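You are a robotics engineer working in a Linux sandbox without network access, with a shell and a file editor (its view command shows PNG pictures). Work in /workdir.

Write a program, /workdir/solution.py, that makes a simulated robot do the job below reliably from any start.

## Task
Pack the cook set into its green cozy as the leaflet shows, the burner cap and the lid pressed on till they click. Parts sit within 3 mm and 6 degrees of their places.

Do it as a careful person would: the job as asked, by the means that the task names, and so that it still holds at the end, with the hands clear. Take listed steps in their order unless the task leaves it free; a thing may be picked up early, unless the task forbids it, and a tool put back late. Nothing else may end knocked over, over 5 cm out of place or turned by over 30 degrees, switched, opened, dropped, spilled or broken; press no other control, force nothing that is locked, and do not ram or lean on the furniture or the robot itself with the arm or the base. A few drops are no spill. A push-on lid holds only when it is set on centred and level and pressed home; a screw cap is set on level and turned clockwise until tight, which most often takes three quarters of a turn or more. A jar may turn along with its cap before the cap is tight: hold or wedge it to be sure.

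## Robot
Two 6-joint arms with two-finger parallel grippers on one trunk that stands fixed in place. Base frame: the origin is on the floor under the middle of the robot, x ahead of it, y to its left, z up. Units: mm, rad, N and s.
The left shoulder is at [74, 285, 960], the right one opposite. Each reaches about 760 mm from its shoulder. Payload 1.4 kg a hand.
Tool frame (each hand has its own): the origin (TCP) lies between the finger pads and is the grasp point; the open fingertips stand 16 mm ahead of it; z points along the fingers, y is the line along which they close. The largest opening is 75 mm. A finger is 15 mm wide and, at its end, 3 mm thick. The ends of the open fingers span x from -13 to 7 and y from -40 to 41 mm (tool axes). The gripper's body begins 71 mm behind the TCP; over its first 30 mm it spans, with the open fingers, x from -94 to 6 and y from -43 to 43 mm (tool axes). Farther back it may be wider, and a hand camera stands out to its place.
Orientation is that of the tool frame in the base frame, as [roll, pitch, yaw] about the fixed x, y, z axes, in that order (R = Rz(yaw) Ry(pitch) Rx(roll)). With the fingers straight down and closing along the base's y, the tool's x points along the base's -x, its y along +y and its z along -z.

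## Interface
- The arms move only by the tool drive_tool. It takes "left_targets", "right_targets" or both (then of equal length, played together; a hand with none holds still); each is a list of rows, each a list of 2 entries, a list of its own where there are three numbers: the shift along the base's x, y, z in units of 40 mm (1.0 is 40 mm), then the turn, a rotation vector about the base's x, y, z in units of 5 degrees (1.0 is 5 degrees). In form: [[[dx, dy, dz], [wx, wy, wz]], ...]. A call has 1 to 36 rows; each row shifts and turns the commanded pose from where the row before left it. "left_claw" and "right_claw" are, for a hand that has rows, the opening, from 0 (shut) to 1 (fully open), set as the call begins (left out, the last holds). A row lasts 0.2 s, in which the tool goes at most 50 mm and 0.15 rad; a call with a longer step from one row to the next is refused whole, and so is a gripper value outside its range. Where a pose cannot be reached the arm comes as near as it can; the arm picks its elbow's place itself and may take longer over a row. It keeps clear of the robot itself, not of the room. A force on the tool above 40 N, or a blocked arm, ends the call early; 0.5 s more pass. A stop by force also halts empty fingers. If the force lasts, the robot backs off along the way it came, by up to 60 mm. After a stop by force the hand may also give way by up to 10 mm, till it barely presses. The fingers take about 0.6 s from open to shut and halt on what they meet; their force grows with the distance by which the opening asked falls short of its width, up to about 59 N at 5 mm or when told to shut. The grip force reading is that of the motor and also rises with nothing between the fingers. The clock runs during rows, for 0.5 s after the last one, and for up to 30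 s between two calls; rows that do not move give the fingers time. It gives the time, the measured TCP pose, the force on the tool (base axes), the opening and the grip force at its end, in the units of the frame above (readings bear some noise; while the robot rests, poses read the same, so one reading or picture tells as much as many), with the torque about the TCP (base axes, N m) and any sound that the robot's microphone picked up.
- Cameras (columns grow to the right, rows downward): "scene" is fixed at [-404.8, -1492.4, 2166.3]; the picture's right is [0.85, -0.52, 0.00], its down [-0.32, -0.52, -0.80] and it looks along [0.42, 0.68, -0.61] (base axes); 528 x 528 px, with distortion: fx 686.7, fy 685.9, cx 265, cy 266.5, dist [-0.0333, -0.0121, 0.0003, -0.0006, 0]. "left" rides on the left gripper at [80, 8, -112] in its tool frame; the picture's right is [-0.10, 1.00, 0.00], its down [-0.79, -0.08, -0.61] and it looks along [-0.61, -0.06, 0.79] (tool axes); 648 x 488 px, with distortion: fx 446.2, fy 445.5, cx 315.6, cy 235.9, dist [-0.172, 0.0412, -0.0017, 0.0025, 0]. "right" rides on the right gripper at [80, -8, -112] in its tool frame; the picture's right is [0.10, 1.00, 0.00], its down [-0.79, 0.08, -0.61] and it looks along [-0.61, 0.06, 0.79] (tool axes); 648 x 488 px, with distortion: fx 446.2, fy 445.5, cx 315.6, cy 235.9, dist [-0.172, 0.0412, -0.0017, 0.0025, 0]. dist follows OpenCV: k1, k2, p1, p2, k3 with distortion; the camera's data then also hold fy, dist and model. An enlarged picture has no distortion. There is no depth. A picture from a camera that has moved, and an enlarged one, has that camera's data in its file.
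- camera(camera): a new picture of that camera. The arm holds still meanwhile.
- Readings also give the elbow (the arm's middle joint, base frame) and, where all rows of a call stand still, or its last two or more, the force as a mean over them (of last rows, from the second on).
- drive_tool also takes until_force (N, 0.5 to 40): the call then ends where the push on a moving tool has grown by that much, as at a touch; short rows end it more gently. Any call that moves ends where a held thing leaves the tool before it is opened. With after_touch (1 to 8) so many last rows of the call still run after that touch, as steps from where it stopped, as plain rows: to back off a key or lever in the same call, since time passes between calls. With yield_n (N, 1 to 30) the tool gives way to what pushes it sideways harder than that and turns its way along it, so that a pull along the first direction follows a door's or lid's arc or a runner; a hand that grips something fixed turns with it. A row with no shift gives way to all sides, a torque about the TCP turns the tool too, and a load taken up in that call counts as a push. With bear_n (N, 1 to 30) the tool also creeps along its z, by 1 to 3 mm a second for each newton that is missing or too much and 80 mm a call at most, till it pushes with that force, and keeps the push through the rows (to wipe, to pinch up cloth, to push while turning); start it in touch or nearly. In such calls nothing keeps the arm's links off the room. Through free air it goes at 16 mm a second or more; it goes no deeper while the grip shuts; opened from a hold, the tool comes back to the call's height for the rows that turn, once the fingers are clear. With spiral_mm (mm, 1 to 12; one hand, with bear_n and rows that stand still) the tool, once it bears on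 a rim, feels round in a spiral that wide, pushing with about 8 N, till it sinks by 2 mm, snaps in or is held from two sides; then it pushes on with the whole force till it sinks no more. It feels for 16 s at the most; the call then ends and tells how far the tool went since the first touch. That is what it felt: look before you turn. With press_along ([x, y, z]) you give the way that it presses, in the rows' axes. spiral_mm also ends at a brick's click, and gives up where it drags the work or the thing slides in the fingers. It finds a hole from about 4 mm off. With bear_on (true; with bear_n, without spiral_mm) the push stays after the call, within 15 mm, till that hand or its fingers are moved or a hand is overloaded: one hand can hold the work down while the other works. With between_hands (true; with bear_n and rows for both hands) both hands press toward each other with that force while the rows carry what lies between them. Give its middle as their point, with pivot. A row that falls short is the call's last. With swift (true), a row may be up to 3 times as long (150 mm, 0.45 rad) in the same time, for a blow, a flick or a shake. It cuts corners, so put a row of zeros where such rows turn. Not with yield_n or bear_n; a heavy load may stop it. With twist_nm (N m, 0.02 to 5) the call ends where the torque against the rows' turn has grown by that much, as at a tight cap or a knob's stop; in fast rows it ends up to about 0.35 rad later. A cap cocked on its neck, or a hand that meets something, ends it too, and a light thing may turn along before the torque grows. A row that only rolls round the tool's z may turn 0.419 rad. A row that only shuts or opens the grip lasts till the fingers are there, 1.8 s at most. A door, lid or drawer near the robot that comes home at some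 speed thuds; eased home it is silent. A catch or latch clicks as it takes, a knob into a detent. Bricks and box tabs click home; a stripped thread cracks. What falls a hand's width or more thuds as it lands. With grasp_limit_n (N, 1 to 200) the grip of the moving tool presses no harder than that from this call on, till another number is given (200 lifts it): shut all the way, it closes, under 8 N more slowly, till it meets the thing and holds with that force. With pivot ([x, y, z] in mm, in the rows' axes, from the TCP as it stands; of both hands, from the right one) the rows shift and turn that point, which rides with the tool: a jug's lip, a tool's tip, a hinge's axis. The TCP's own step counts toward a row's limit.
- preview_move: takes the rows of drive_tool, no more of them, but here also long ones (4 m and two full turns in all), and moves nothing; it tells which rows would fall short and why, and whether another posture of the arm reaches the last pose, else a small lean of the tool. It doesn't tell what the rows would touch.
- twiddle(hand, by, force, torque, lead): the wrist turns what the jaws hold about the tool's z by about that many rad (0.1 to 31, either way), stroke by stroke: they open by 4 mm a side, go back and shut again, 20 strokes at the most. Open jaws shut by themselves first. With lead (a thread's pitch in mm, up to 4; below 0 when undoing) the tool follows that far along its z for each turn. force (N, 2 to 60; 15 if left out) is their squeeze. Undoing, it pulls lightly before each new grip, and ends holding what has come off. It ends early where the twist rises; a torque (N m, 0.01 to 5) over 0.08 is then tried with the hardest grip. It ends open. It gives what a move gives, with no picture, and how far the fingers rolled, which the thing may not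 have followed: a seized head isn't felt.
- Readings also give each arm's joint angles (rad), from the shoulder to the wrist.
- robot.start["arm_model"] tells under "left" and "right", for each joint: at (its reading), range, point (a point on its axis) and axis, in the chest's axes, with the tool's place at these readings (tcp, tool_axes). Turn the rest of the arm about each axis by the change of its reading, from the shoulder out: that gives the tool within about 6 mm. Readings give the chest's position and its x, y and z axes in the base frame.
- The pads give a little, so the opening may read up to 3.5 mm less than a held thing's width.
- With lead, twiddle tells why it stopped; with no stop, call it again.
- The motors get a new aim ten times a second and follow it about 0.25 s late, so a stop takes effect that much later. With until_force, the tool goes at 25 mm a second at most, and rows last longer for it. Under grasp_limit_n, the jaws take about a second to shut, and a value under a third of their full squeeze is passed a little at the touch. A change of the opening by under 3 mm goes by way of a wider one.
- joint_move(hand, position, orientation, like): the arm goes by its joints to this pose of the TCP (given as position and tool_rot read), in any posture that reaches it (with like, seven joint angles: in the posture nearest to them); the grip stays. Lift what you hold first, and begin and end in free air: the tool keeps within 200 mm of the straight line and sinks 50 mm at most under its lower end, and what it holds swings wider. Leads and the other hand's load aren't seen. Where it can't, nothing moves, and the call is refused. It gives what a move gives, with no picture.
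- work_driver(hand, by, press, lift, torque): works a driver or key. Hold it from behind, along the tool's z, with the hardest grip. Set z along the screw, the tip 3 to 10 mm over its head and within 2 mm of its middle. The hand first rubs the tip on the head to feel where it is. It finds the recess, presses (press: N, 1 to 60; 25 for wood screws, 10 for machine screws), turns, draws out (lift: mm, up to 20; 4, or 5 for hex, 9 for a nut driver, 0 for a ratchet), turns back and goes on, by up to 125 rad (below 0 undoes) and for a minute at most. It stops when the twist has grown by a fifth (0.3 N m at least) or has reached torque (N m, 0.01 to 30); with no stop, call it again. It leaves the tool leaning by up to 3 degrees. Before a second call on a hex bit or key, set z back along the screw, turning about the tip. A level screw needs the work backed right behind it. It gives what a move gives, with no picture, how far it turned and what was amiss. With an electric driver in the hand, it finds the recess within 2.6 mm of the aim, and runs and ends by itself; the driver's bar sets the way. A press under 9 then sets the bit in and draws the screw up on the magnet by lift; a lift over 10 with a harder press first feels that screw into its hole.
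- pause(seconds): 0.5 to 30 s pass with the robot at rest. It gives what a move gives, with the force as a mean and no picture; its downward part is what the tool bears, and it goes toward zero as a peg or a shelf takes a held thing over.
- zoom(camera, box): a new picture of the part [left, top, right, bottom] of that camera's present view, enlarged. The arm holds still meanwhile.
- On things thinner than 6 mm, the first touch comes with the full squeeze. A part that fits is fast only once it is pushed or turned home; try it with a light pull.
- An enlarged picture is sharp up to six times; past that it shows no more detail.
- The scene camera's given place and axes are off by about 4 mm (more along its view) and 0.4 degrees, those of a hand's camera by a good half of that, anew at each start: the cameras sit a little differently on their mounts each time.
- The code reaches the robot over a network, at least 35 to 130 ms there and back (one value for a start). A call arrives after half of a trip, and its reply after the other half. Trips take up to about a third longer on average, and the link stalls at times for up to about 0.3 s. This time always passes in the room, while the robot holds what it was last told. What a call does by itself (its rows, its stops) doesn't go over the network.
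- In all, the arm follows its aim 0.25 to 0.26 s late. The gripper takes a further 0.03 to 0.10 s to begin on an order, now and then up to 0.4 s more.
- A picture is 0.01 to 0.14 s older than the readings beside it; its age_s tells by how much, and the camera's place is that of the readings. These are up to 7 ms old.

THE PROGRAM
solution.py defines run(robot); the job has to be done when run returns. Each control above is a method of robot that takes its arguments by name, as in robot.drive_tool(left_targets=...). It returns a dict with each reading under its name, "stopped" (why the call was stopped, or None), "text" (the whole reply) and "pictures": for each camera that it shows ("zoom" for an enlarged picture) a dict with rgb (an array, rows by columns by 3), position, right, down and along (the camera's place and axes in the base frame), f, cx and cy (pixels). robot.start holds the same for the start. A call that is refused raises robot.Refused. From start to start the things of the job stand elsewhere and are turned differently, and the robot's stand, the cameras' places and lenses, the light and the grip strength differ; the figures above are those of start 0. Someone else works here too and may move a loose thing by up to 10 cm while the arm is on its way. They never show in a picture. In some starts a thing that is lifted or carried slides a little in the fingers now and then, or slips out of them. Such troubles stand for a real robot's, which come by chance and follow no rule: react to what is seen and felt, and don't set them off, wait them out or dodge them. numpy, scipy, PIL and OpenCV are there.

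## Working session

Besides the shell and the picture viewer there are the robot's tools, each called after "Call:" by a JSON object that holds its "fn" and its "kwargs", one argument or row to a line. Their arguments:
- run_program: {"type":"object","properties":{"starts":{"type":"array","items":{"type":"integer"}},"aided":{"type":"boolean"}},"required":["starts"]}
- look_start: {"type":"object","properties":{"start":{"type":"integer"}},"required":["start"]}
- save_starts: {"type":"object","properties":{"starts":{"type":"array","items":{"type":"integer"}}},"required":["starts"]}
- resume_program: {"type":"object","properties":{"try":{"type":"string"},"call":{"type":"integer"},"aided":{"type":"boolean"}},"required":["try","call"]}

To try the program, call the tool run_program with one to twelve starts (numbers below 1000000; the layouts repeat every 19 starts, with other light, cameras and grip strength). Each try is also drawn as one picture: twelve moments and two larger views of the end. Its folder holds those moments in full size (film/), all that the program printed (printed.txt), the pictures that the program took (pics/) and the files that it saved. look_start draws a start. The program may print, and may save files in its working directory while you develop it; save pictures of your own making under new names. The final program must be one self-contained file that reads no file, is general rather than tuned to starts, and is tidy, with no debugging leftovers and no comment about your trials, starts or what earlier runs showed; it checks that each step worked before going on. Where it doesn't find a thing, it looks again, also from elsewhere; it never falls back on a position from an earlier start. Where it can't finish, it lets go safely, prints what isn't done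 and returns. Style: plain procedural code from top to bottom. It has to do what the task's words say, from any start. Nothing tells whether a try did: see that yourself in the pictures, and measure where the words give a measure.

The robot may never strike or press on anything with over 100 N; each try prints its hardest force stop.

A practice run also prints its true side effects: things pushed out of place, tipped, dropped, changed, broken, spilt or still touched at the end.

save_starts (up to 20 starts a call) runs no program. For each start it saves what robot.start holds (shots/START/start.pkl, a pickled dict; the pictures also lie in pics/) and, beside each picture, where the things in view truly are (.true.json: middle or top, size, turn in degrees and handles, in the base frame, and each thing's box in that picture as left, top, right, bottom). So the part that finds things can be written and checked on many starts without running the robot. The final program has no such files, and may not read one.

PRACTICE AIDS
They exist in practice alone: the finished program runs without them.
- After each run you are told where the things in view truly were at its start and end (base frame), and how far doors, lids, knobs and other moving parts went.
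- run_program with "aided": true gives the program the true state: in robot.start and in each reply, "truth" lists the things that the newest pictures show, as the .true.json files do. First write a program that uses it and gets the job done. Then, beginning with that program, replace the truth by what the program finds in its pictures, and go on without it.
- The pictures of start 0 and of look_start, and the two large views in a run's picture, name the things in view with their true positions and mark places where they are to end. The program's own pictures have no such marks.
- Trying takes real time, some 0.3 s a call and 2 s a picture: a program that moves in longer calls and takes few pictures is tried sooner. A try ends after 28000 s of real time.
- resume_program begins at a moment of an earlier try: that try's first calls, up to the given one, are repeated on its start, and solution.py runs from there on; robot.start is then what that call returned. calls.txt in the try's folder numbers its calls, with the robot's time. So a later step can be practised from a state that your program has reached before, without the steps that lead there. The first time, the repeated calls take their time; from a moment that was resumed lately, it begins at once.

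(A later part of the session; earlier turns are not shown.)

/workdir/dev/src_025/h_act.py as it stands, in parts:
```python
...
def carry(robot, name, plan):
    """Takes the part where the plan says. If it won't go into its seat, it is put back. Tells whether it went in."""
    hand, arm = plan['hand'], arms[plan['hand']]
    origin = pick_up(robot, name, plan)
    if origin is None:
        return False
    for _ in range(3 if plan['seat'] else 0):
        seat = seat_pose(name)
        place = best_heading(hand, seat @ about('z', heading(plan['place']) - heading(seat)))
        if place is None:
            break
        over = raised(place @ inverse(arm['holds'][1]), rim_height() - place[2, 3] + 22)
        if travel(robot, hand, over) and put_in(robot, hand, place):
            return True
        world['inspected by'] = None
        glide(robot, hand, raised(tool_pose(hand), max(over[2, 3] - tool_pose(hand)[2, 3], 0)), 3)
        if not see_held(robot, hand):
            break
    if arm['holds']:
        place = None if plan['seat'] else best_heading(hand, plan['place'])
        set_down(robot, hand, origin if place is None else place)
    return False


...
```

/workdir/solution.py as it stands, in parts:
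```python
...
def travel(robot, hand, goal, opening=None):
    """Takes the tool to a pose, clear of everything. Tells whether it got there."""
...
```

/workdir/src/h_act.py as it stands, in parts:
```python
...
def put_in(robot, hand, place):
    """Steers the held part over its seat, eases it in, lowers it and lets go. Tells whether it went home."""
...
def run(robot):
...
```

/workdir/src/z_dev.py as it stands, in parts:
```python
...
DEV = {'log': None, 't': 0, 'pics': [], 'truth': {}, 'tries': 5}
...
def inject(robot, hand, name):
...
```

```bash
cd /workdir && cat src/f_find.py
```

```text
# ---------------------------------------------------------------- finding things

def circle_votes(pic, radius, height, count):
    """Likely middles of a level circle at this height: each edge pixel votes one radius to either side."""
    image = np.log(tones(pic)['blurred' if scale_at(pic, on_plane(pic, [[324, 150]], height)[0]) > 2.5 else 'sharp'])
    gx, gy = cv2.Sobel(image, -1, 1, 0), cv2.Sobel(image, -1, 0, 1)
    strongest = np.argmax(gx * gx + gy * gy, 2)[..., None]
    gx, gy = (np.take_along_axis(g, strongest, 2)[..., 0] for g in (gx, gy))
    v, u = np.nonzero(cv2.Canny((gx * 1000).astype(np.int16), (gy * 1000).astype(np.int16), 70, 140, L2gradient=True) * pic['free'])
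    if len(u) == 0:
        return []
    pixels = np.c_[u, v].astype(float)
    points = on_plane(pic, pixels, height)[:, :2]
    along = unit(on_plane(pic, pixels + unit(np.c_[-gy[v, u], gx[v, u]]), height)[:, :2] - points)
    across = radius * np.c_[-along[:, 1], along[:, 0]]
    centres = np.r_[points + across, points - across]
    weights = np.tile(np.linalg.norm(np.c_[points, np.full(len(u), height)] - camera_pose(pic)[:3, 3], axis=1), 2)
    votes, xs, ys = np.histogram2d(*centres.T, bins=[np.arange(150, 851, 2), np.arange(-700, 701, 2)], weights=weights)
    votes = cv2.GaussianBlur(votes, (0, 0), 1.5) - cv2.GaussianBlur(votes, (0, 0), 6)
    i, j = np.nonzero((votes == cv2.dilate(votes, np.ones((9, 9)))) & (votes > 0))
    return [np.array([xs[i[k]] + 1, ys[j[k]] + 1, height]) for k in np.argsort(-votes[i, j])[:count]]


def blobs(pic, colour, radius):
    """Pixels at the middles of the patches of a colour that are about as large as a disc of this radius."""
    mask = cv2.morphologyEx((tones(pic)['colour'][colour] & pic['free']).astype(np.uint8), cv2.MORPH_OPEN, np.ones((3, 3)))
    _, _, stats, centres = cv2.connectedComponentsWithStats(mask)
    found = []
    for area, pixel in sorted(zip(stats[1:, 4], centres[1:].tolist()), reverse=True):
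        point = on_plane(pic, [pixel], world['top'] + 20)[0]
        if 0.2 < area / (np.pi * (radius * scale_at(pic, point)) ** 2) < 5 and in_work_area(point):
            found.append(pixel)
    return found[:5]


def in_work_area(point):
    if 'leaflet' in world:
        x, y, _ = apply(inverse(world['leaflet']), point)
        if x > 30 and abs(y) < LEAFLET[1] / 2 - 10:
            return False
    return 170 < point[0] < 830 and abs(point[1] - world['board'][1, 3]) < WORK_AREA


def guesses(pic, name, lifted):
    """Poses at which the picture may show the part, so high over the board or the table: a list for each likely spot."""
    spots = []
    if name not in SMALL or name == 'cap':
        radius, height = {'cozy': (75, 36), 'pot': (70, 65), 'caddy': (65.5, 2), 'lid': (71.5, 6), 'cap': (22, 9)}[name]
        for centre in circle_votes(pic, radius, world['top'] + lifted + height, 8):
            if in_work_area(centre):
                headings = np.arange(0, 360, 8) if name == 'caddy' else [0]
                spots.append([shift(centre - UP * height) @ about('z', np.radians(a)) for a in headings])
    if name in SMALL:
        colour, low, high = PAINT[name][0]
        attitudes = [(0, 0)] + [(a, 20) for a in range(0, 360, 45)]
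        if name != 'cap':
            attitudes += [(a, b) for a in range(0, 360, 20) for b in (60, 90)] + [(0, 180)]
        for pixel in blobs(pic, colour, 10.5 if name == 'flask' else RADIUS[name]):
            spot = []
            for marked in (21, 40) if name == 'measure' else [(low + high) / 2]:
                for bearing, lean in np.radians(attitudes):
                    rise = RADIUS[name] * np.sin(lean) + max(marked * np.cos(lean), (marked - HEIGHT[name]) * np.cos(lean))
                    floor = ground(on_plane(pic, [pixel], world['top'] + lifted + rise)[0]) + lifted
                    spot.append(shift(on_plane(pic, [pixel], floor + rise)[0])
                                @ about('z', bearing) @ about('y', lean) @ shift(-UP * marked))
            spots.append(spot)
    return spots


def rested(name, T):
    """The nearest pose in which the part stands or lies flat on the board or the table."""
    centre, axis = middle(name, T), T[:3, 2]
    lying = abs(axis[2]) < 0.7
    flat = unit(axis * ([1, 1, 0] if lying else UP))
    centre[2] = ground(centre) + (RADIUS[name] if lying else HEIGHT[name] / 2)
    spin = np.cross(axis, flat)
    attitude = turn(unit(spin) * np.arcsin(np.linalg.norm(spin))) @ shift(-T[:3, 3]) @ T
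    return shift(centre) @ attitude @ shift(-UP * HEIGHT[name] / 2)


def fallen(name, T):
    """Where a part is to be looked for that left the fingers at T."""
    T = rested(name, T)
    return raised(T, LANDING[name]) if in_cozy(T[:3, 3]) else T


def is_flat(name, T):
    flat = rested(name, T)
    return np.linalg.norm(turn_between(T, flat)) < 0.045 and abs(T[2, 3] - flat[2, 3]) < 7


def plausibility(name, T):
    """A part has to rest on something. If neither upright nor flat on its side, it needs the board's edge,
    the leaflet or the packed parts to lean on."""
    centre, axis = middle(name, T), T[:3, 2]
    if is_flat(name, T):
        return 1.0 if axis[2] > -0.5 else 0.85
    lowest = centre[2] - HEIGHT[name] / 2 * abs(axis[2]) - RADIUS[name] * np.hypot(*axis[:2]) - world['top']
    if not -25 < lowest < (75 if in_cozy(centre) else 20):
        return 0.4
    if in_cozy(centre) or off_leaflet(centre) < RADIUS[name] + 25:
        return 0.9
    outward = off_board(centre + unit(axis * [1, 1, 0])) - off_board(centre)
    if abs(off_board(centre)) < max(RADIUS[name], HEIGHT[name] / 2) + 8 and (outward > 0.6 or abs(axis[2]) < 0.7):
        return 0.96
    return 0.75


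def refine(pic, name, guess, off, others=()):
    """Fits a loose part, both freely and as it would rest. Gives the surer result: how sure, and the pose."""
    slant = 15 if name in SMALL else 5
    T = fit(pic, SHAPE[name], guess, (15, 15, 6, slant, slant, 15), narrowing(pic, guess, off), others)
    flat = fit(pic, SHAPE[name], rested(name, T), (15, 15, 1, 0.3, 0.3, 15), narrowing(pic, guess, 1.5), others)
    return max([(likeness(pic, name, P, others) * plausibility(name, P), P) for P in (T, flat)], key=lambda item: item[0])


def polish(pic, name, best, others=()):
    """Fits again from poses round the best one, in case that one hangs on a wrong edge."""
    rng = np.random.default_rng(0)
    for _ in range(8):
        centre = middle(name, best[1])
        nudge = shift(centre + rng.normal(0, 1.5, 3)) @ turn(rng.normal(0, 2.5 / RADIUS[name], 3)) @ shift(-centre)
        best = max(best, refine(pic, name, nudge @ best[1], 1.2, others), key=lambda item: item[0])
    return best


def search(pic, name, others=(), lifted=0):
    """How surely the picture shows the part, and the pose at which it does so best."""
    ranked = []
    for spot in guesses(pic, name, lifted):
        colours = [colour_score(pic, name, T, others) for T in (spot[:1] if name == 'caddy' else spot)]
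        sigma = 2.5 * scale_at(pic, spot[0][:3, 3])
        rated = [(colour * edge_score(pic, SHAPE[name], T, others, sigma)[0] * plausibility(name, T), T)
                 for T, colour in zip(spot, np.resize(colours, len(spot))) if colour > max(0.15, 0.6 * max(colours))]
        ranked += sorted(rated, key=lambda item: -item[0])[:6]
    guessed = [T for _, T in sorted(ranked, key=lambda item: -item[0])[:7]]
    return max([(0.0, None)] + [refine(pic, name, T, 4, others) for T in guessed], key=lambda item: item[0])


def find_board(pics):
    """The place where a rectangle of the board's size covers the most wood."""
    best = (-np.inf, None)
    grid = np.stack(np.meshgrid(np.arange(100, 850, 3.0), np.arange(-750, 750, 3.0), [world['top']], indexing='ij'), -1)[:, :, 0]
    wood = seen = 0
    for pic in pics:
        pixels = project(pic, apply(inverse(camera_pose(pic)), grid))
        free = sample(tones(pic)['free'], pixels)
        wood, seen = wood + (free & sample(pic['colour']['wood'], pixels)), seen + free
    evidence = ((wood - 0.2 * seen) / np.maximum(seen, 1)).astype(np.float32)
    for angle in np.arange(-10, 10.1, 0.5):
        spin = cv2.getRotationMatrix2D((250, 125), angle, 1)
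        cover = cv2.blur(cv2.warpAffine(evidence, spin, evidence.shape[::-1]), (int(BOARD[1] / 3) | 1, int(BOARD[0] / 3) | 1),
                         borderType=cv2.BORDER_CONSTANT)
        if cover.max() > best[0]:
            i, j = np.unravel_index(cover.argmax(), cover.shape)
            column, row = cv2.invertAffineTransform(spin) @ [j, i, 1]
            best = (cover.max(), shift(grid[0, 0] + [3 * row, 3 * column, 0]) @ about('z', -np.radians(angle)))
    return best[1]


def find_leaflet(pics):
    """The middle of the leaflet's lower edge, behind the board: inside that edge and its sides it is brighter."""
    half, slope = LEAFLET[1] / 2, unit(LEAFLET * [1, 0, 1])
    rim = [(np.array([0, y, 0]), slope) for y in np.linspace(-half, half, 14)]
    rim += [(slope * s + [0, side * half, 0], np.array([0, -side, 0])) for side in (1, -1) for s in np.linspace(15, 150, 6)]
    probes = np.array([[point + 7 * inward, point - 7 * inward] for point, inward in rim]).reshape(-1, 3)
    x, y, angle = np.meshgrid(np.arange(150, 250, 5), np.arange(-160, 161, 6), np.radians(np.arange(-10, 11, 2)))
    poses = (world['board'] @ shift(np.stack([x, y, 0 * x - BOARD[2]], -1)) @ about('z', angle)).reshape(-1, 4, 4)
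    score = 0
    for pic in pics:
        pixels = project(pic, apply(inverse(camera_pose(pic)) @ poses, probes))
        light = sample(cv2.GaussianBlur(np.log(tones(pic)['sharp'][..., 2]), (0, 0), 4) * pic['free'], pixels).reshape(len(poses), -1, 2)
        score = score + ((light[..., 0] - light[..., 1]).clip(-0.3, 0.4) * (light > 0).all(-1)).sum(1)
    return poses[score.argmax()] @ shift([-10, 0, 0])


# ---------------------------------------------------------------- calibration

def find_camera(pic):
    """Corrects the camera's place on its hand by the outline of the open fingers."""
    arm, half = arms[pic['hand']], pic['width'] / 2
    outer = [(6, 3.2, 14.5), (6, 4.4, 8), (6, 5.8, 0), (6, 8.1, -12), (6, 13.1, -24), (6, 18.2, -36)]
    inner = [(-4.4, 0.05, 15), (-13, 0.4, 8), (-21.1, 0.8, 0), (-29.4, 1.3, -10), (-37.9, 1.8, -20), (-46.7, 2.3, -30)]
    pieces = [(np.array(ends) + [0, half, 0]) * [1, side, 1] for side in (1, -1)
              for chain in (outer, inner, *[[(6, 0.6, 16), (6, 2.4, 16)]] * 2) for ends in zip(chain, chain[1:])]
    points = np.vstack([np.linspace(*ends, 6) for ends in pieces])
    tangents = np.vstack([np.tile(unit(ends[1] - ends[0]), (6, 1)) for ends in pieces])
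    rotation = inverse(arm['mount'])[:3, :3]
    grey = np.log(tones(pic)['sharp']).mean(2)
    strength = cv2.GaussianBlur(np.hypot(cv2.Sobel(grey, -1, 1, 0), cv2.Sobel(grey, -1, 0, 1)), (0, 0), 1.5)
    offsets = np.stack(np.meshgrid(*[np.arange(-8, 8.1, 0.8)] * 3), -1).reshape(-1, 3)
    seen = apply(inverse(shift(offsets) @ arm['mount']), points[::2])
    offset = offsets[np.sqrt(sample(strength, project(pic, seen))).sum(1).argmax()]
    for sigma in (2, 1.5, 1, 1):
        pixels, normals, misses, weights = match_edges(
            pic, apply(inverse(arm['mount']), points - offset), tangents @ rotation.T, sigma)

        def residuals(x):
            moved = project(pic, apply(inverse(arm['mount']), points - x)) - pixels
            return np.r_[((moved * normals).sum(1) - misses) * weights, 0.2 * x]

        offset = least_squares(residuals, offset, loss='soft_l1').x
    return offset


def find_cast(pics):
    """A camera's colour cast, from the wood of the board."""
    a, b, light = np.concatenate([np.array(chroma(pic, (0, 0))).reshape(3, -1) for pic in pics], 1)
    wood = (a > 0.03) & (a < 0.33) & (b > 0.17) & (b < 0.48) & (light > np.median(light))
    return np.array([np.median(a[wood]) - 0.17, np.median(b[wood]) - 0.31]) if wood.sum() > 1000 else np.zeros(2)


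def sight_cozy(pic):
    """The cozy's pose as this picture alone shows it, whatever the arm's errors: first by the border of the
    largest green patch, then by its edges. None if it isn't well in view."""
    green = cv2.morphologyEx((tones(pic)['colour']['green'] & pic['free']).astype(np.uint8), cv2.MORPH_OPEN, np.ones((3, 3)))
    patch = max(cv2.findContours(green, cv2.RETR_EXTERNAL, cv2.CHAIN_APPROX_NONE)[0], key=cv2.contourArea, default=[])
    if len(patch) < 150:
        return None
    border = patch[::3, 0].astype(float)
    guess = shift(on_plane(pic, [border.mean(0)], world['top'] + 20)[0] - UP * 20)
    border = border[sample(cv2.erode(pic['free'].astype(np.uint8), np.ones((9, 9))), border) > 0]
    rims, to_camera = edges(SHAPE['cozy'], UP * 500 + 1, 6)[0], inverse(camera_pose(pic))
    directions = np.exp(1j * np.radians(np.arange(0, 360, 4)))
    directions = np.c_[directions.real, directions.imag].T

    def placed(x):
        return guess @ shift(x[:3]) @ turn(np.radians([x[3], x[4], 0]))

    def outside(x):
        extent = (project(pic, apply(to_camera @ placed(x), rims)) @ directions).max(0)
        return np.r_[(border @ directions - extent).max(1), x / [40, 40, 30, 2, 2]]

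    if len(border) < 0.55 * len(patch) / 3:
        return None
    T = placed(least_squares(outside, np.zeros(5), loss='soft_l1', x_scale=5, max_nfev=40).x)
    T = fit(pic, SHAPE['cozy'], T, (10, 10, 10, 5, 5, 5), narrowing(pic, T, 2))
    shown = sample(pic['free'], project(pic, apply(to_camera @ T, rims))).mean()
    note('  sight', pic['hand'], pic.get('n'), likeness(pic, 'cozy', T), shown, T[:3, 3], tilt(T))  #dev
    return T if shown > 0.6 and likeness(pic, 'cozy', T) > 0.55 else None


def calibrate(sightings):
    """Finds the joint errors of both arms, and the board's height, with which all sightings (pictures and poses)
    show the cozy level and on one spot of the board. Gives that spot, or None if they don't agree."""
    spread = np.r_[np.radians([0.5, 3, 3, 3, 3, 3]), np.radians([0.01, 0.3, 0.3, 1, 1, 0.5])]
    seen = np.array([inverse(camera_pose(pic)) @ T for pic, T in sightings])
    trust = np.minimum(1, 300 / seen[:, 2, 3:]) ** 2

    def residuals(x):
        errors = dict(zip(SIDE, x[3:].reshape(2, 12) * spread))
        poses = np.array([true_pose(pic['hand'], pic['joints'], errors[pic['hand']]) @ arms[pic['hand']]['camera']
                          for pic, _ in sightings]) @ seen
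        misses = np.c_[(poses[:, :3, 3] - x[:3]) / [1.5, 1.5, 1.2], np.degrees(poses[:, :2, 2]) / 0.4]
        return np.r_[(trust * misses).ravel(), x[3:], (x[2] - world['top']) / 20]

    best = least_squares(residuals, np.r_[sightings[-1][1][:3, 3], np.zeros(24)], loss='soft_l1', f_scale=2, max_nfev=20)
    note('calib', len(sightings), 'top', best.x[2], 'rms', np.sqrt((best.fun ** 2).mean()), *np.degrees(best.x[3:].reshape(2, 12) * spread))  #dev
    if np.sqrt((best.fun ** 2).mean()) > 1.5:
        return None
    for hand, errors in zip(SIDE, best.x[3:].reshape(2, 12) * spread):
        arms[hand]['calibration'] = errors
    return best.x[:3]
```

```bash
cd /workdir && cat src/g_track.py
```

```text
# ---------------------------------------------------------------- keeping track of the parts

def screens(pic, skip, near):
    """The shapes and poses of what may hide a part near this point."""
    found = [(SHAPE[name], T) for name, T in world['parts'].items()
             if name not in skip and np.linalg.norm((T[:3, 3] - near)[:2]) < RADIUS[name] + 130]
    if arms[pic['hand']]['holds'] and arms[pic['hand']]['holds'][0] not in skip:
        name, held = arms[pic['hand']]['holds']
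        found.append((SHAPE[name], true_pose(pic['hand'], pic['joints']) @ held))
    return found


def taken(name, T):
    """Whether another part is known to be on this spot. A small part may well lie in a large one."""
    return any(np.linalg.norm((middle(name, T) - middle(other, P))[:2]) < 0.6 * max(RADIUS[name], RADIUS[other])
               for other, P in world['parts'].items()
               if other != name and other not in world['packed'] and (name not in SMALL or other in SMALL))


def confirm(robot, name, T):
    """Takes a close look at where the part may be, and more looks from elsewhere while it shows off that spot or
    only faintly. Keeps its pose and gives the hand that saw it, if it is there."""
    faint = []
    for _ in range(4):
        centre = middle(name, T)
        facing = np.arctan2(T[1, 2], T[0, 2]) if name == 'measure' and abs(T[2, 2]) < 0.7 else None
        if facing is not None and np.cos(facing) < 0:
            facing += np.pi
        slant = ((45, 25, 60) if name == 'cap' else (30, 50, 10))[len(faint) % 3]
        hand = look_at(robot, SIDE, centre, 200 + RADIUS[name], slant / (1 + in_cozy(centre)), facing, (name, T))
        if hand is None:
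            break
        pic = photo(robot, hand, centre, RADIUS[name] + 45)
        hiding = screens(pic, [name], T[:3, 3])
        best = max(search(pic, name, hiding, LANDING[name] * in_cozy(centre)), refine(pic, name, T, 4, hiding),
                   key=lambda item: item[0])
        score, T = polish(pic, name, best, hiding) if best[0] > 0.2 else best
        note('confirm', name, hand, pic['n'], score, versus(name, T), 'taken' if score > SURE and taken(name, T) else '')  #dev
        if score < FAINT or taken(name, T):
            break
        if np.linalg.norm(middle(name, T) - centre) < 25:
            if score > SURE or any(np.linalg.norm((T - P)[:3, 3]) < 7 and T[:3, 2] @ P[:3, 2] > 0.99 for P in faint):
                world['parts'][name] = T
                return hand
            faint.append(T)
    return None


def find_in(robot, name, pics, lifted=0):
    """Follows up the likeliest sightings of the part in these pictures."""
    tried = []
    for score, T in sorted((search(pic, name, (), lifted) for pic in pics), key=lambda item: -item[0]):
        if score > 0.12 and len(tried) < 3 and not taken(name, T) and all(np.linalg.norm(T[:3, 3] - p) > 30 for p in tried):
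            if confirm(robot, name, T):
                return True
            tried.append(T[:3, 3])
    return False


def overview(robot, hand, spots, distance, slant=25):
    """Pictures of these spots of the table; y counts outward on the hand's side."""
    return [photo(robot, hand) for x, y in spots
            if look_at(robot, [hand], (x, -SIDE[hand] * y, world['top']), distance, slant)]


def locate(robot, name):
    """Finds the part anew: where it was last seen, then round there, then in the cozy, then all over the table."""
    last = world['parts'].pop(name, None)
    if last is not None:
        if confirm(robot, name, last):
            return True
        hand = look_at(robot, SIDE, middle(name, last), 380, 15)
        if hand and find_in(robot, name, [photo(robot, hand)]):
            return True
        centre = middle('pot', world['parts']['cozy'])
        hand = look_at(robot, SIDE, centre, 260, 5)
        if hand and find_in(robot, name, [photo(robot, hand, centre, 100)], LANDING[name]):
            return True
    sides = ['left', 'right'] if name in ('pot', 'lid') else ['right', 'left']
    return any(find_in(robot, name, overview(robot, hand, spots, distance, slant))
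               for spots, distance, slant in ((SURVEY, 400, 25), (SEARCH, 330, 10)) for hand in sides)


def check_surroundings(robot, name):
    """Looks for other loose parts that have been moved into the present view. Tells whether there are any."""
    pic, moved = photo(robot, next(hand for hand in SIDE if not arms[hand]['parked'])), False
    for other in ORDER:
        if other != name and other not in world['packed']:
            (score, T), known = search(pic, other), world['parts'].get(other)
            if (score > (SURE if other in SMALL else 0.55) and not taken(other, T) and not in_cozy(middle(other, T))
                    and (known is None or np.linalg.norm(middle(other, T) - middle(other, known)) > 20)):
                note('moved?', other, score, versus(other, T))  #dev
                moved |= bool(confirm(robot, other, T))
    return moved


def packed_shape():
    """The packed parts as one shape, in the cozy's frame."""
    shape = []
    for name in world['packed']:
        T = inverse(world['parts']['cozy']) @ world['parts'][name]
        for x, y, profile in SHAPE[name]:
            at = apply(T, [x, y, 0])
            shape.append((at[0], at[1], [(r, z + at[2]) for r, z in profile]))
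    return shape


def move_packed(names, before, after):
    for name in names:
        world['parts'][name] = after @ inverse(before) @ world['parts'][name]


def track_packed(pic, off, rise, least):
    """Fits the packed parts, which stand level, to the picture: all together, then by the pot alone, then the
    caddy, which has play in the pot. Off and rise tell how far out they may be, sideways and up.
    Tells whether the picture shows at least that share of their edges."""
    parts, packed, before = world['parts'], world['packed'], world['parts']['cozy']
    shape, hiding = packed_shape(), screens(pic, packed, before[:3, 3])
    after = level(fit(pic, shape, before, (off, off, rise, 0.01, 0.01, 1.5), narrowing(pic, before, off), hiding))
    score, length = edge_score(pic, shape, after, hiding, 1.5)
    note('   packed', pic.get('n'), score, length, (after - before)[:3, 3])  #dev
    if score < least or length < 60:
        return False
    move_packed(packed, before, after)
    for name, play, along in (('pot', 0.7, packed), ('caddy', 1.5, [n for n in packed[2:] if n != 'lid'])):
        if name in packed:
            before = parts[name]
            after = fit(pic, SHAPE[name], before, (play, play, 0.05, 0.01, 0.01, 2 * play), narrowing(pic, before, play),
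                        screens(pic, [name], before[:3, 3]))
            move_packed(along, before, level(after))
    return True


def find_packed(pic):
    """Finds the packed parts in a picture, where they were or wherever they have been moved. Tells whether it did."""
    if track_packed(pic, 4, 1.5, 0.72):
        return True
    before, shape = world['parts']['cozy'], packed_shape()
    radius, height = (70, 70) if 'pot' in world['packed'] else (75, 36)
    turns = np.radians(np.arange(0, 360, 8) if 'caddy' in world['packed'] else [0])
    poses = [shift(centre - UP * height) @ about('z', heading(before) + angle)
             for centre in circle_votes(pic, radius, world['top'] + height, 3) for angle in turns
             if np.linalg.norm((centre - before[:3, 3])[:2]) < 130]
    sigma = 2 * scale_at(pic, before[:3, 3])
    hiding = screens(pic, world['packed'], before[:3, 3])
    poses = sorted(poses, key=lambda T: -edge_score(pic, shape, T, hiding, sigma)[0])[:3] + [before]
    poses = [level(fit(pic, shape, T, (6, 6, 2, 0.01, 0.01, 4), narrowing(pic, T, 4), hiding)) for T in poses]
    after = max(poses, key=lambda T: edge_score(pic, shape, T, hiding, 1.5)[0])
    move_packed(world['packed'], before, after)
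    if track_packed(pic, 2, 1, 0.6):
        return True
    move_packed(world['packed'], after, before)
    return False


def track_held(pic):
    """Fits the part in the hand to the picture, and tells whether it is there. It is taken to have slid or
    swung between the fingers only if that fits clearly better."""
    hand = pic['hand']
    (name, held), tool = arms[hand]['holds'], true_pose(hand, pic['joints'])
    hiding, axes = screens(pic, [name], tool[:3, 3]), tool[:3, :3]
    firm = (2, 2, 2, 1.5, 1.5, 1.5) if name in ('pot', 'caddy', 'lid') else (2, 1, 2, 0.2, 0.3, 0.2)
    T = fit(pic, SHAPE[name], tool @ held, firm, narrowing(pic, tool, 1.5), hiding, axes)
    score = presence(pic, name, T, hiding)
    firm_score = score  #dev
    for swings, slides in (((0, -12, 12, -25, 25), (0,)), (range(-90, 91, 15), (0, 9))):
        for swing, slide in [(a, b) for a in np.radians(swings) for b in slides]:
            guess = raised(tool, -slide) @ shift(PINCH) @ about('y', swing) @ shift(-PINCH) @ held
            P = fit(pic, SHAPE[name], guess, (5, 1, 5, 2, 9, 3), narrowing(pic, guess, 3), hiding, axes)
            score, T = max((score, T), (0.9 * presence(pic, name, P, hiding), P), key=lambda item: item[0])
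        if score > SEATED:
            break
    if score > HELD:
        arms[hand]['holds'] = name, inverse(tool) @ T
    note('  held', pic['n'], firm_score, score, 'moved', (inverse(tool) @ T)[:3, 3] - held[:3, 3], np.degrees(turn_between(held, inverse(tool) @ T)))  #dev
    return score > HELD


def inspect(robot, hand, slant=30):
    """Looks into the cozy, with this hand if it can, and brings the packed parts' poses up to date.
    Gives the hand that saw them, or None."""
    world['inspected by'] = None
    for distance in (280, 380):
        centre = middle('pot', world['parts']['cozy'])
        hand = look_at(robot, [hand], centre, distance, slant) or look_at(robot, SIDE, centre, distance, slant)
        if hand is None:
            break
        if find_packed(photo(robot, hand, centre, 105) if distance < 300 else photo(robot, hand)):
            note('inspect', hand, DEV['n'], relative())  #dev
            world['inspected by'] = hand
            break
    return world['inspected by']


def shows_seated(pic, name):
    """Whether the picture shows the part level, centred and down in its seat."""
    seat = seat_pose(name)
    hiding = screens(pic, [name], seat[:3, 3])
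    fits = [fit(pic, SHAPE[name], raised(world['parts'][name], up), (1, 1, 2, 3, 3, 4), narrowing(pic, seat, 1.5), hiding)
            for up in (0, 5, 12)]
    score, T = max([(presence(pic, name, T, hiding), T) for T in fits], key=lambda item: item[0])
    miss = inverse(seat) @ T
    note('seated?', name, pic['n'], score, 'miss', miss[:3, 3], tilt(miss), 'yaw %.1f' % np.degrees(heading(miss)), relative(name))  #dev
    return (score > SEATED and np.linalg.norm(miss[:2, 3]) < 3 and abs(miss[2, 3]) < 3.5 and tilt(miss) < 5
            and (name != 'caddy' or abs(heading(miss)) < np.radians(4)))


def is_seated(robot, hand, name):
    """Checks by sight, from up to three sides, that the part sits in its seat, and counts it as packed if so."""
    parts, known = world['parts'], dict(world['parts'])
    world['packed'].append(name)
    parts[name] = shift(seat_pose(name)[:3, 3]) @ about('z', heading(parts[name]))
    for eye, slant in ((hand, 30), (other_hand(hand), 25), (hand, 12)):
        eye = inspect(robot, eye, slant)
        if eye and shows_seated(photo(robot, eye, middle(name, parts[name]), RADIUS[name] + 25), name):
            return True
    world['packed'].remove(name)
    parts.update(known)
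    world['inspected by'] = None
    return False


def circle_cozy(robot, hand, cozy):
    """Sightings of the cozy by one hand from three sides, each a picture and a pose."""
    sightings = []
    for aside, slant in ((-1, 20), (0, 50), (1, 20), (0, 15), (0.5, 35), (-0.5, 35)):
        centre = middle('cozy', sightings[-1][1] if sightings else cozy)
        outward = np.arctan2(centre[1] + 300 * SIDE[hand], centre[0] - 60)
        if len(sightings) < 3 and look_at(robot, [hand], centre, 260, slant, outward + aside):
            pic = photo(robot, hand, centre, 115) if sightings else photo(robot, hand)
            T = sight_cozy(pic)
            sightings += [] if T is None else [(pic, T)]
    return sightings


def survey(robot):
    """Looks the table over, calibrates both arms on the cozy, and finds the parts. Tells if there is a cozy."""
    pics = []
    for hand, arm in arms.items():
        mine = overview(robot, hand, SURVEY, 400)
        arm['cast'] = find_cast(mine)
        arm['camera'] = shift(np.median([find_camera(dict(pic)) for pic in mine], 0)) @ arm['mount']
        pics += mine
    spot, views = None, pics
    for _ in range(3):
        sightings = [(pic, T) for pic in views for T in [sight_cozy(pic)] if T is not None]
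        if sightings:
            cozy = sightings[-1][1]
            world['board'] = shift([cozy[0, 3] - 25, cozy[1, 3], world['top']])
            world['leaflet'] = world['board'] @ shift([170, 0, -BOARD[2]])
            close = [circle_cozy(robot, hand, cozy) for hand in list(SIDE)[::-1]]
            spot = calibrate(sightings + sum(close, [])) if min(map(len, close)) > 1 else None
        if spot is not None:
            break
        views = [pic for hand in SIDE for pic in overview(robot, hand, SEARCH[::4] + SEARCH[5:6], 330, 10)]
    else:
        return False
    world['top'], world['parts']['cozy'] = spot[2], shift(spot)
    world['board'] = find_board(pics)
    world['leaflet'] = find_leaflet(pics)
    for name in ['pot', 'lid', 'caddy', 'burner', 'match case', 'measure', 'flask', 'cap']:
        find_in(robot, name, pics) or locate(robot, name)
    return True
```

```bash
cd /workdir && cat src/h_act.py src/z_dev.py; cat dev/lg.sh
```

```text
# ---------------------------------------------------------------- handling the parts

def lower(robot, hand, goal, step=2.5):
    """Glides down to a pose, with a light push if the tool hangs back. Gives how far above it the tool stays."""
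    for push in (0, 2, 4):
        glide(robot, hand, goal, step, push)
        lag = (arms[hand]['read'] - as_read(hand, goal))[:3, 3]
        note('    lag', lag)  #dev
        if lag[2] < 2.5:
            break
    if push:
        glide(robot, hand, goal, 4)
    return lag[2]


def lift(robot, hand, height):
    drive(robot, hand, line(arms[hand]['command'], aim_for(hand, raised(tool_pose(hand), height)), 8))


def let_go(robot, hand):
    """Opens the fingers as far as there is room, and draws them up off the part."""
    arm, tool = arms[hand], tool_pose(hand)
    (name, held), width = arm['holds'], arm['width'] + 1.3
    roomy = [more for more in (24, 18, 14, 10) if clearance(apply(tool, hand_points(width + more))) > 3]
    set_fingers(robot, hand, width + max(roomy, default=NARROW))
    arm['holds'], world['parts'][name] = None, tool @ held
    glide(robot, hand, raised(tool, 25), 4)
    lift(robot, hand, max(world['top'] + 80 - tool[2, 3], 10))


def reach_round(robot, hand, name, grasp, opening):
    """Steers the open fingers round the part by sight. Tells whether they got there."""
    parts = world['parts']
    planned = parts[name]
    top = apply(planned, edges(SHAPE[name], UP * 500 + 1, 5)[0])[:, 2].max()
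    if not travel(robot, hand, raised(planned @ grasp, top + 26 - apply(planned @ grasp, PINCH)[2]), opening):
        return False
    for first in (True, False):
        pic = photo(robot, hand, middle(name, parts[name]), RADIUS[name] + 40)
        hiding = screens(pic, [name], planned[:3, 3])
        offsets = np.r_[np.zeros((1, 3)), 6 * np.eye(3), -6 * np.eye(3)] if first else np.zeros((1, 3))
        fits = [fit(pic, SHAPE[name], shift(offset) @ parts[name], (8, 8, 3, 1, 1, 3), narrowing(pic, planned, 1.5 + first), hiding)
                for offset in offsets]
        T = max(fits, key=lambda T: presence(pic, name, T, hiding))
        score, length = edge_score(pic, SHAPE[name], T, hiding)
        note('  approach', pic['n'], score, length / RADIUS[name], likeness(pic, name, T, hiding), 'moved', middle(name, T) - middle(name, parts[name]), np.degrees(turn_between(parts[name], T)))  #dev
        if length > 3 * RADIUS[name]:
            if score < 0.55 or np.linalg.norm(middle(name, T) - middle(name, planned)) > 20:
                break
            parts[name] = T
        if first:
            settle(robot, hand, raised(parts[name] @ grasp, 12))
        elif lower(robot, hand, parts[name] @ grasp) < 6:
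            return True
    lift(robot, hand, 50)
    return False


def gripped(name, held, grasp):
    """The part's pose in the tool's frame once the pads have squared it up and pushed it to their middle."""
    if name != 'pot':
        spin = np.cross(held[:3, 2], unit(held[:3, 2] * [1, 0, 1]))
        held = shift(PINCH) @ turn(spin) @ shift(-PINCH) @ held
    return shift([0, -apply(held @ grasp, PINCH)[1], 0]) @ held


def pick_up(robot, name, plan):
    """Grips the part and lifts it. If it hangs otherwise than it should, it is put back.
    Gives the pose from which it was lifted, or None."""
    hand, arm, parts = plan['hand'], arms[plan['hand']], world['parts']
    if not reach_round(robot, hand, name, plan['grasp'], plan['opening']):
        return None
    set_fingers(robot, hand, 0)
    tool = tool_pose(hand)
    held = inverse(tool) @ parts.pop(name)
    note('  grip', 'width', arm['width'], 'off', (held @ plan['grasp'])[:3, 3])  #dev
    arm['holds'] = name, gripped(name, held, plan['grasp'])
    lift(robot, hand, rim_height() - world['top'] + 10 if in_cozy(tool[:3, 3]) else 30)
    if see_held(robot, hand):
        return tool @ arm['holds'][1]
    if arm['holds']:
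        glide(robot, hand, tool, 3)
        let_go(robot, hand)
    return None


def see_held(robot, hand):
    """Tells whether a new picture shows the part in the fingers. A hand that has lost it opens and rises."""
    arm = arms[hand]
    name, held = arm['holds']
    T = tool_pose(hand) @ held
    if arm['width'] > (EMPTY if name == 'pot' else 6):
        seen = track_held(photo(robot, hand, middle(name, T), RADIUS[name] + 30))
        if seen or name != 'pot':
            return seen
    note('LOST', name, arm['width'])  #dev
    arm['holds'], world['parts'][name] = None, fallen(name, T)
    set_fingers(robot, hand, 20)
    lift(robot, hand, 40)
    return False


def best_heading(hand, place):
    """The place, turned about the upright so that the hand gets there best with the part as it is held."""
    name, held = arms[hand]['holds']
    turns = np.radians(np.arange(0, 360, 5)) if name != 'caddy' else np.zeros(1)
    centre = middle(name, place)
    places = shift(centre) @ about('z', turns) @ shift(-centre) @ place
    cost = rate_poses(hand, places @ inverse(held), arms[hand]['width'] + NARROW, 80, 0.5, 7, [name])
    cost += 0.3 * (1 - np.cos(turns))
    note('  heading', np.degrees(turns[cost.argmin()]), cost.min())  #dev
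    return places[cost.argmin()] if np.isfinite(cost.min()) else None


def set_down(robot, hand, place):
    """Puts the held part down on the table."""
    arm = arms[hand]
    travel(robot, hand, raised(place @ inverse(arm['holds'][1]), 25))
    if see_held(robot, hand) or arm['holds']:
        goal = place @ inverse(arm['holds'][1])
        settle(robot, hand, raised(goal, 12))
        glide(robot, hand, raised(goal, -5), 2)
        let_go(robot, hand)


def look_past(robot, hand):
    """Moves the held part a little aside, to where the camera sees most of the packed parts, and finds them
    from there. Tells whether it did."""
    pic, cozy, shape = tones(photo(robot, hand)), world['parts']['cozy'], packed_shape()
    offsets = [(r * np.cos(a), r * np.sin(a), 10) for r in (0, 50, 90) for a in np.radians(np.arange(0, 360, 30))]
    poses = shift(offsets) @ tool_pose(hand)
    costs = rate_poses(hand, poses, arms[hand]['width'], 0, 6, 15) + np.linalg.norm(offsets, axis=1) / 60
    costs[clearance(apply(poses, load_points(hand))) < 8] = np.inf
    for i in np.flatnonzero(np.isfinite(costs)):
        view = dict(pic, joints=readings_for(hand, poses[i]))
        costs[i] -= 4 * np.log(10 + visible_edges(view, shape, cozy, screens(view, world['packed'], cozy[:3, 3]))[2])
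    note('  past', np.array(offsets[costs.argmin()]), costs.min())  #dev
    glide(robot, hand, poses[costs.argmin()], 10)
    return find_packed(photo(robot, hand))


def shows_seat(pic, name, low):
    """Whether the picture shows enough of the packed parts, past the pot's wall and the held part, to steer by."""
    if name in SMALL:
        return not low or camera_pose(pic)[2, 3] > rim_height() + OVER_RIM
    pot = world['parts'].get('pot')
    return pot is not None and visible_edges(pic, SHAPE['pot'], pot, screens(pic, ['pot'], pot[:3, 3]))[2] > 120


def steer(robot, hand, place):
    """Brings the held part straight over its seat, first above the rim and then just above the seat's mouth:
    by sight where the view allows, else by what was last seen. Gives the tool's pose with the part seated, or None."""
    arm = arms[hand]
    name, held = arm['holds']
    if name in ('pot', 'lid') and not look_past(robot, hand):
        return None

    def seat_now():
        seat = seat_pose(name)
        return seat @ about('z', heading(place) - heading(seat))

    off = 1.5 if name in ('pot', 'lid') else 3
    for low, height, within in ((False, rim_height() - place[2, 3] + 14, 3), (True, SEAT[name][2] + 6, 1)):
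        for attempt in range(7):
            goal = raised(seat_now() @ inverse(arm['holds'][1]), height)
            if glide(robot, hand, goal, 6)['stopped'] or arm['width'] < EMPTY:
                return None
            part = tool_pose(hand) @ arm['holds'][1]
            pic = photo(robot, hand, part[:3, 3], 75) if name in SMALL else photo(robot, hand)
            learn_droop(hand, goal)
            if not low and not (track_held(pic) and np.linalg.norm(turn_between(held, arm['holds'][1]) * [1, 1, 0.5]) < 0.1):
                return None
            if shows_seat(pic, name, low):
                seen = track_packed(pic, off, off / 3 if name in SMALL else 0.05, 0.45 if low else 0.6)
                if not seen and (low or not look_past(robot, hand)):
                    return None
                off = 1.5
            miss = inverse(raised(seat_now(), height)) @ tool_pose(hand) @ arm['holds'][1]
            note('  steer', pic['n'], 0.0, 'h', height, 'miss', seat_now()[:3, :3] @ miss[:3, 3], tilt(miss), relative(name))  #dev
            if np.linalg.norm(miss[:2, 3]) > 20:
                return None
            if np.linalg.norm(miss[:2, 3]) < within + attempt / 4 and abs(miss[2, 3]) < 3 + within and tilt(miss) < 1 + within:
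                break
        else:
            return None
    return seat_now() @ inverse(arm['holds'][1])


def press_home(robot, hand, goal):
    """Presses the held cap or lid straight down, harder and harder. Tells whether it was heard to click."""
    arm = arms[hand]
    for push in (6, 11, 16, 21, 26):
        if 'snap' in arm['heard'] or glide(robot, hand, goal, 5, push)['stopped']:
            break
        note('  press', push, (arms[hand]['read'] - as_read(hand, goal))[:3, 3], np.degrees(turn_between(as_read(hand, goal), arms[hand]['read'])))  #dev
    drive(robot, hand, line(arm['command'], aim_for(hand, goal), 12))
    return 'snap' in arm['heard']


def put_in(robot, hand, place):
    """Steers the held part over its seat, eases it in, lowers it and lets go. Tells whether it went home."""
    name = arms[hand]['holds'][0]
    goal = steer(robot, hand, place)
    if goal is None:
        return False
    arms[hand]['heard'] = ''
    home = lower(robot, hand, raised(goal, max(SEAT[name][2] - 8, 0)), 1) < 5
    note('  entered', home, relative(name))  #dev
    if name in CLICKING:
        home = home and press_home(robot, hand, goal)
    else:
        home = home and lower(robot, hand, raised(goal, -1)) < 5
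    if home:
        let_go(robot, hand)
    return home


def carry(robot, name, plan):
    """Takes the part where the plan says. If it won't go into its seat, it is put back. Tells whether it went in."""
    hand, arm = plan['hand'], arms[plan['hand']]
    origin = pick_up(robot, name, plan)
    if origin is None:
        return False
    for _ in range(3 if plan['seat'] else 0):
        seat = seat_pose(name)
        place = best_heading(hand, seat @ about('z', heading(plan['place']) - heading(seat)))
        if place is None:
            break
        over = raised(place @ inverse(arm['holds'][1]), rim_height() - place[2, 3] + 22)
        arrived = travel(robot, hand, over)
        inject(robot, hand, name)  #dev
        if arrived and put_in(robot, hand, place):
            return True
        world['inspected by'] = None
        glide(robot, hand, raised(tool_pose(hand), max(over[2, 3] - tool_pose(hand)[2, 3], 0)), 3)
        if not see_held(robot, hand):
            break
    if arm['holds']:
        place = None if plan['seat'] else best_heading(hand, plan['place'])
        set_down(robot, hand, origin if place is None else place)
    return False


def pack(robot, name):
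    """Takes a part to its seat, by as many carries as that needs. Tells whether it sits there."""
    tried = []
    for _ in range(CARRIES):
        if not locate(robot, name):
            return False
        check_surroundings(robot, name)
        plan = plan_carry(name, tried)
        if plan and not plan['seat'] and look_at(robot, [plan['hand']], plan['place'][:3, 3], 260, 20):
            plan = plan_carry(name, tried) if check_surroundings(robot, name) else plan
        if plan is None:
            return False
        note('PLAN', name, plan['hand'], plan['seat'], plan['info'])  #dev
        tried.append((plan['hand'], world['parts'][name] @ plan['grasp']))
        if plan['seat'] and world['inspected by'] != plan['hand']:
            inspect(robot, plan['hand'])
        home = carry(robot, name, plan) or (name not in CLICKING and in_cozy(world['parts'][name][:3, 3]))
        if home and is_seated(robot, plan['hand'], name):
            return True
    return False


def clear_hands(robot):
    """Puts down whatever is still held, and takes both hands away."""
    for hand, arm in arms.items():
        if arm['holds']:
            name = arm['holds'][0]
            places = [best_heading(hand, shift(spot)) for spot in free_spots(name)]
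            below = rested(name, tool_pose(hand) @ arm['holds'][1])
            set_down(robot, hand, next((place for place in places if place is not None), below))
    for hand in SIDE:
        park(robot, hand)


def run(robot):
    world.update(top=749.0, board=shift([450, 0, 749]), parts={}, packed=[])
    world['inspected by'] = None
    for hand in list(SIDE)[::-1]:
        arms[hand] = {'calibration': np.zeros(12), 'holds': None, 'parked': False, 'droop': np.zeros(6), 'heard': '',
                      'lens': robot.start['pictures'][hand], 'mask margin': 2.0}
    take_readings(robot.start)
    note_truth(robot.start)  #dev
    for arm in arms.values():
        arm['command'] = arm['read']
        arm['camera'] = inverse(arm['read']) @ given_pose(arm['lens'])
        arm['mount'], arm['mounts'] = arm['camera'].copy(), [arm['camera'][:3, 3]]
    try:
        if survey(robot):
            world['packed'].append('cozy')
            for name in ORDER:
                if not pack(robot, name):
                    break
    except robot.Refused as refusal:
        print('The robot refused a call:', refusal)
    clear_hands(robot)
    missing = [name for name in ORDER if name not in world['packed']]
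    print('Not packed: ' + ', '.join(missing) if missing else 'The cook set is packed.')


# ---- dev
import pickle, time
DEV = {'log': None, 't': 0, 'pics': [], 'truth': {}, 'tries': 5}
NAME={'burner':'brass spirit burner','cap':'black burner cap','measure':'blue fuel measure','match case':'yellow match case','flask':'small fuel flask','cozy':'green pot cozy','pot':'wide camp pot','lid':'wide camp pot lid','caddy':'orange caddy'}
def fmt(x):
    if isinstance(x, np.ndarray): return '[' + ' '.join('%.1f' % v for v in x.ravel()) + ']'
    if isinstance(x, (float, np.floating)): return '%.2f' % x
    return str(x)
def note(*a):
    if DEV.get('stdout'): print(*map(fmt, a)); return
    if DEV['log'] is None: DEV['log'] = open('log.txt', 'w')
    print('%5.0f' % DEV['t'], *map(fmt, a), file=DEV['log'], flush=True)
def note_truth(reply):
    for t in reply.get('truth') or []: DEV['truth'][t['name']] = t
def note_reply(hand, reply):
    DEV['t'] = reply['t']; note_truth(reply)
    odd = {k: v for k, v in reply.items() if k not in ('t', 'text', 'pictures', 'truth', 'stopped') and not k.startswith(('left_', 'right_', 'chest')) and 'allow a turn' not in k and k != 'stops so far'}
    if odd or reply['stopped']: note('REPLY', hand, reply['stopped'], odd)
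def note_photo(pic, reply):
    note_truth(reply); DEV['n'] = pic['n'] = DEV.get('n', 0) + 1
    pic['truth'] = {t['name']: t for t in reply.get('truth') or []}
    import os; os.makedirs('p', exist_ok=True)
    d = {k: v for k, v in pic.items() if k != 'rgb'}; d['png'] = cv2.imencode('.png', pic['rgb'])[1]; d['tag'] = DEV.get('tag')
    d['arms'] = {h: {k: v for k, v in a.items() if k != 'lens'} for h, a in arms.items()}; d['world'] = {k: v for k, v in world.items() if k != 'sightings'}
    pickle.dump(d, open('p/%03d.pkl' % pic['n'], 'wb'))
def load_pic(f, restore=False):
    d = pickle.load(open(f, 'rb')); d['rgb'] = cv2.imdecode(d.pop('png'), 1)
    if restore: arms.update(d['arms']); world.clear(); world.update(d['world'])
    return d
def draw(pic, items, k=1):
    im = cv2.resize(pic['rgb'][..., ::-1], None, fx=k, fy=k, interpolation=cv2.INTER_CUBIC)
    for shape, T, *o in items:
        X = visible_edges(pic, shape, T, o[0] if o else ())[0]
        for u in project(pic, apply(inverse(camera_pose(pic)) @ T, X)): cv2.circle(im, tuple(int(x) for x in ((u + .5) * k * 4 - 2)), 3, (255, 255, 0), -1, cv2.LINE_AA, 2)
    return im
def versus(name, T, truth=None):
    t = (truth or DEV['truth']).get(NAME[name])
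    if not t or T is None: return 'no truth'
    s = fmt(middle(name, T) - t['centre']) + ' tilt %.1f/%d' % (tilt(T), t['tilt'])
    return s + (' yaw %.1f/%d' % (np.degrees(heading(T)), t['yaw']) if name == 'caddy' else '')
def relative(name=None):
    tr = DEV['truth']; c = lambda n: np.array(tr[NAME[n]]['centre'], float)
    if not tr: return ''
    try:
        if name in (None, 'pot'):
            return 'TRUE pot-cozy %s' % fmt((c('pot') - c('cozy'))[:2]) + (' est %s' % fmt((world['parts']['pot'] - world['parts']['cozy'])[:2, 3]) if 'pot' in world['packed'] else '')
        parent, place, _ = SEAT[name]; seat = c(parent) - UP * HEIGHT[parent] / 2 + apply(about('z', np.radians(tr[NAME[parent]]['yaw'])), place)
        return 'TRUE %s t%d' % (fmt(c(name) - UP * HEIGHT[name] / 2 - seat), tr[NAME[name]]['tilt'])
    except KeyError: return ''
def inject(robot, hand, name):
    if 'rng' not in DEV:
        DEV['rng'] = np.random.default_rng(int(abs(robot.start['left_position'][0]) * 1000 + abs(robot.start['right_position'][1]) * 10))
        DEV['victims'] = list(DEV['rng'].choice(DEV.get('pool', ORDER), DEV.get('drops', 0), replace=False))
    if name not in DEV['victims']: return
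    DEV['victims'].remove(name); a, r = DEV['rng'].uniform(0, 6.28), DEV['rng'].uniform(0, 45) * (name in SMALL or .5)
    drive(robot, hand, line(arms[hand]['command'], shift([r * np.cos(a), r * np.sin(a), 0]) @ arms[hand]['command'], 10))
    note('INJECT', name, r, np.degrees(a)); set_fingers(robot, hand, arms[hand]['width'] + 14); set_fingers(robot, hand, 0)
#!/bin/bash
# lg.sh run from to : condensed log
awk -v a=${2:-0} -v b=${3:-99999} '$1>=a && $1<=b' /workdir/runs/$1/log.txt | grep -v "held\|settle\|approach\|steer\|lag\|sight\|inspect\|heading\|press \|entered" | cut -c1-130
```

```bash
cd /workdir && python3 - <<'E'
import re
s=open('src/z_dev.py').read()
s=s[:s.index('def inject(')]
open('src/z_dev.py','w').write(s)
s=open('src/h_act.py').read()
s=s.replace("""        arrived = travel(robot, hand, over)
        inject(robot, hand, name)  #dev
        if arrived and put_in(robot, hand, place):
""","""        if travel(robot, hand, over) and put_in(robot, hand, place):
""")
open('src/h_act.py','w').write(s)
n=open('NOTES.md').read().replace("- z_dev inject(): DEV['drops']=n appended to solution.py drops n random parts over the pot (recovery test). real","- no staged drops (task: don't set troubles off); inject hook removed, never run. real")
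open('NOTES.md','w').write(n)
E
python3 build.py && grep -c inject solution.py; python3 -m pyflakes solution.py 2>/dev/null | head; python3 -c "import ast;ast.parse(open('solution.py').read())"
```

```text
0
```

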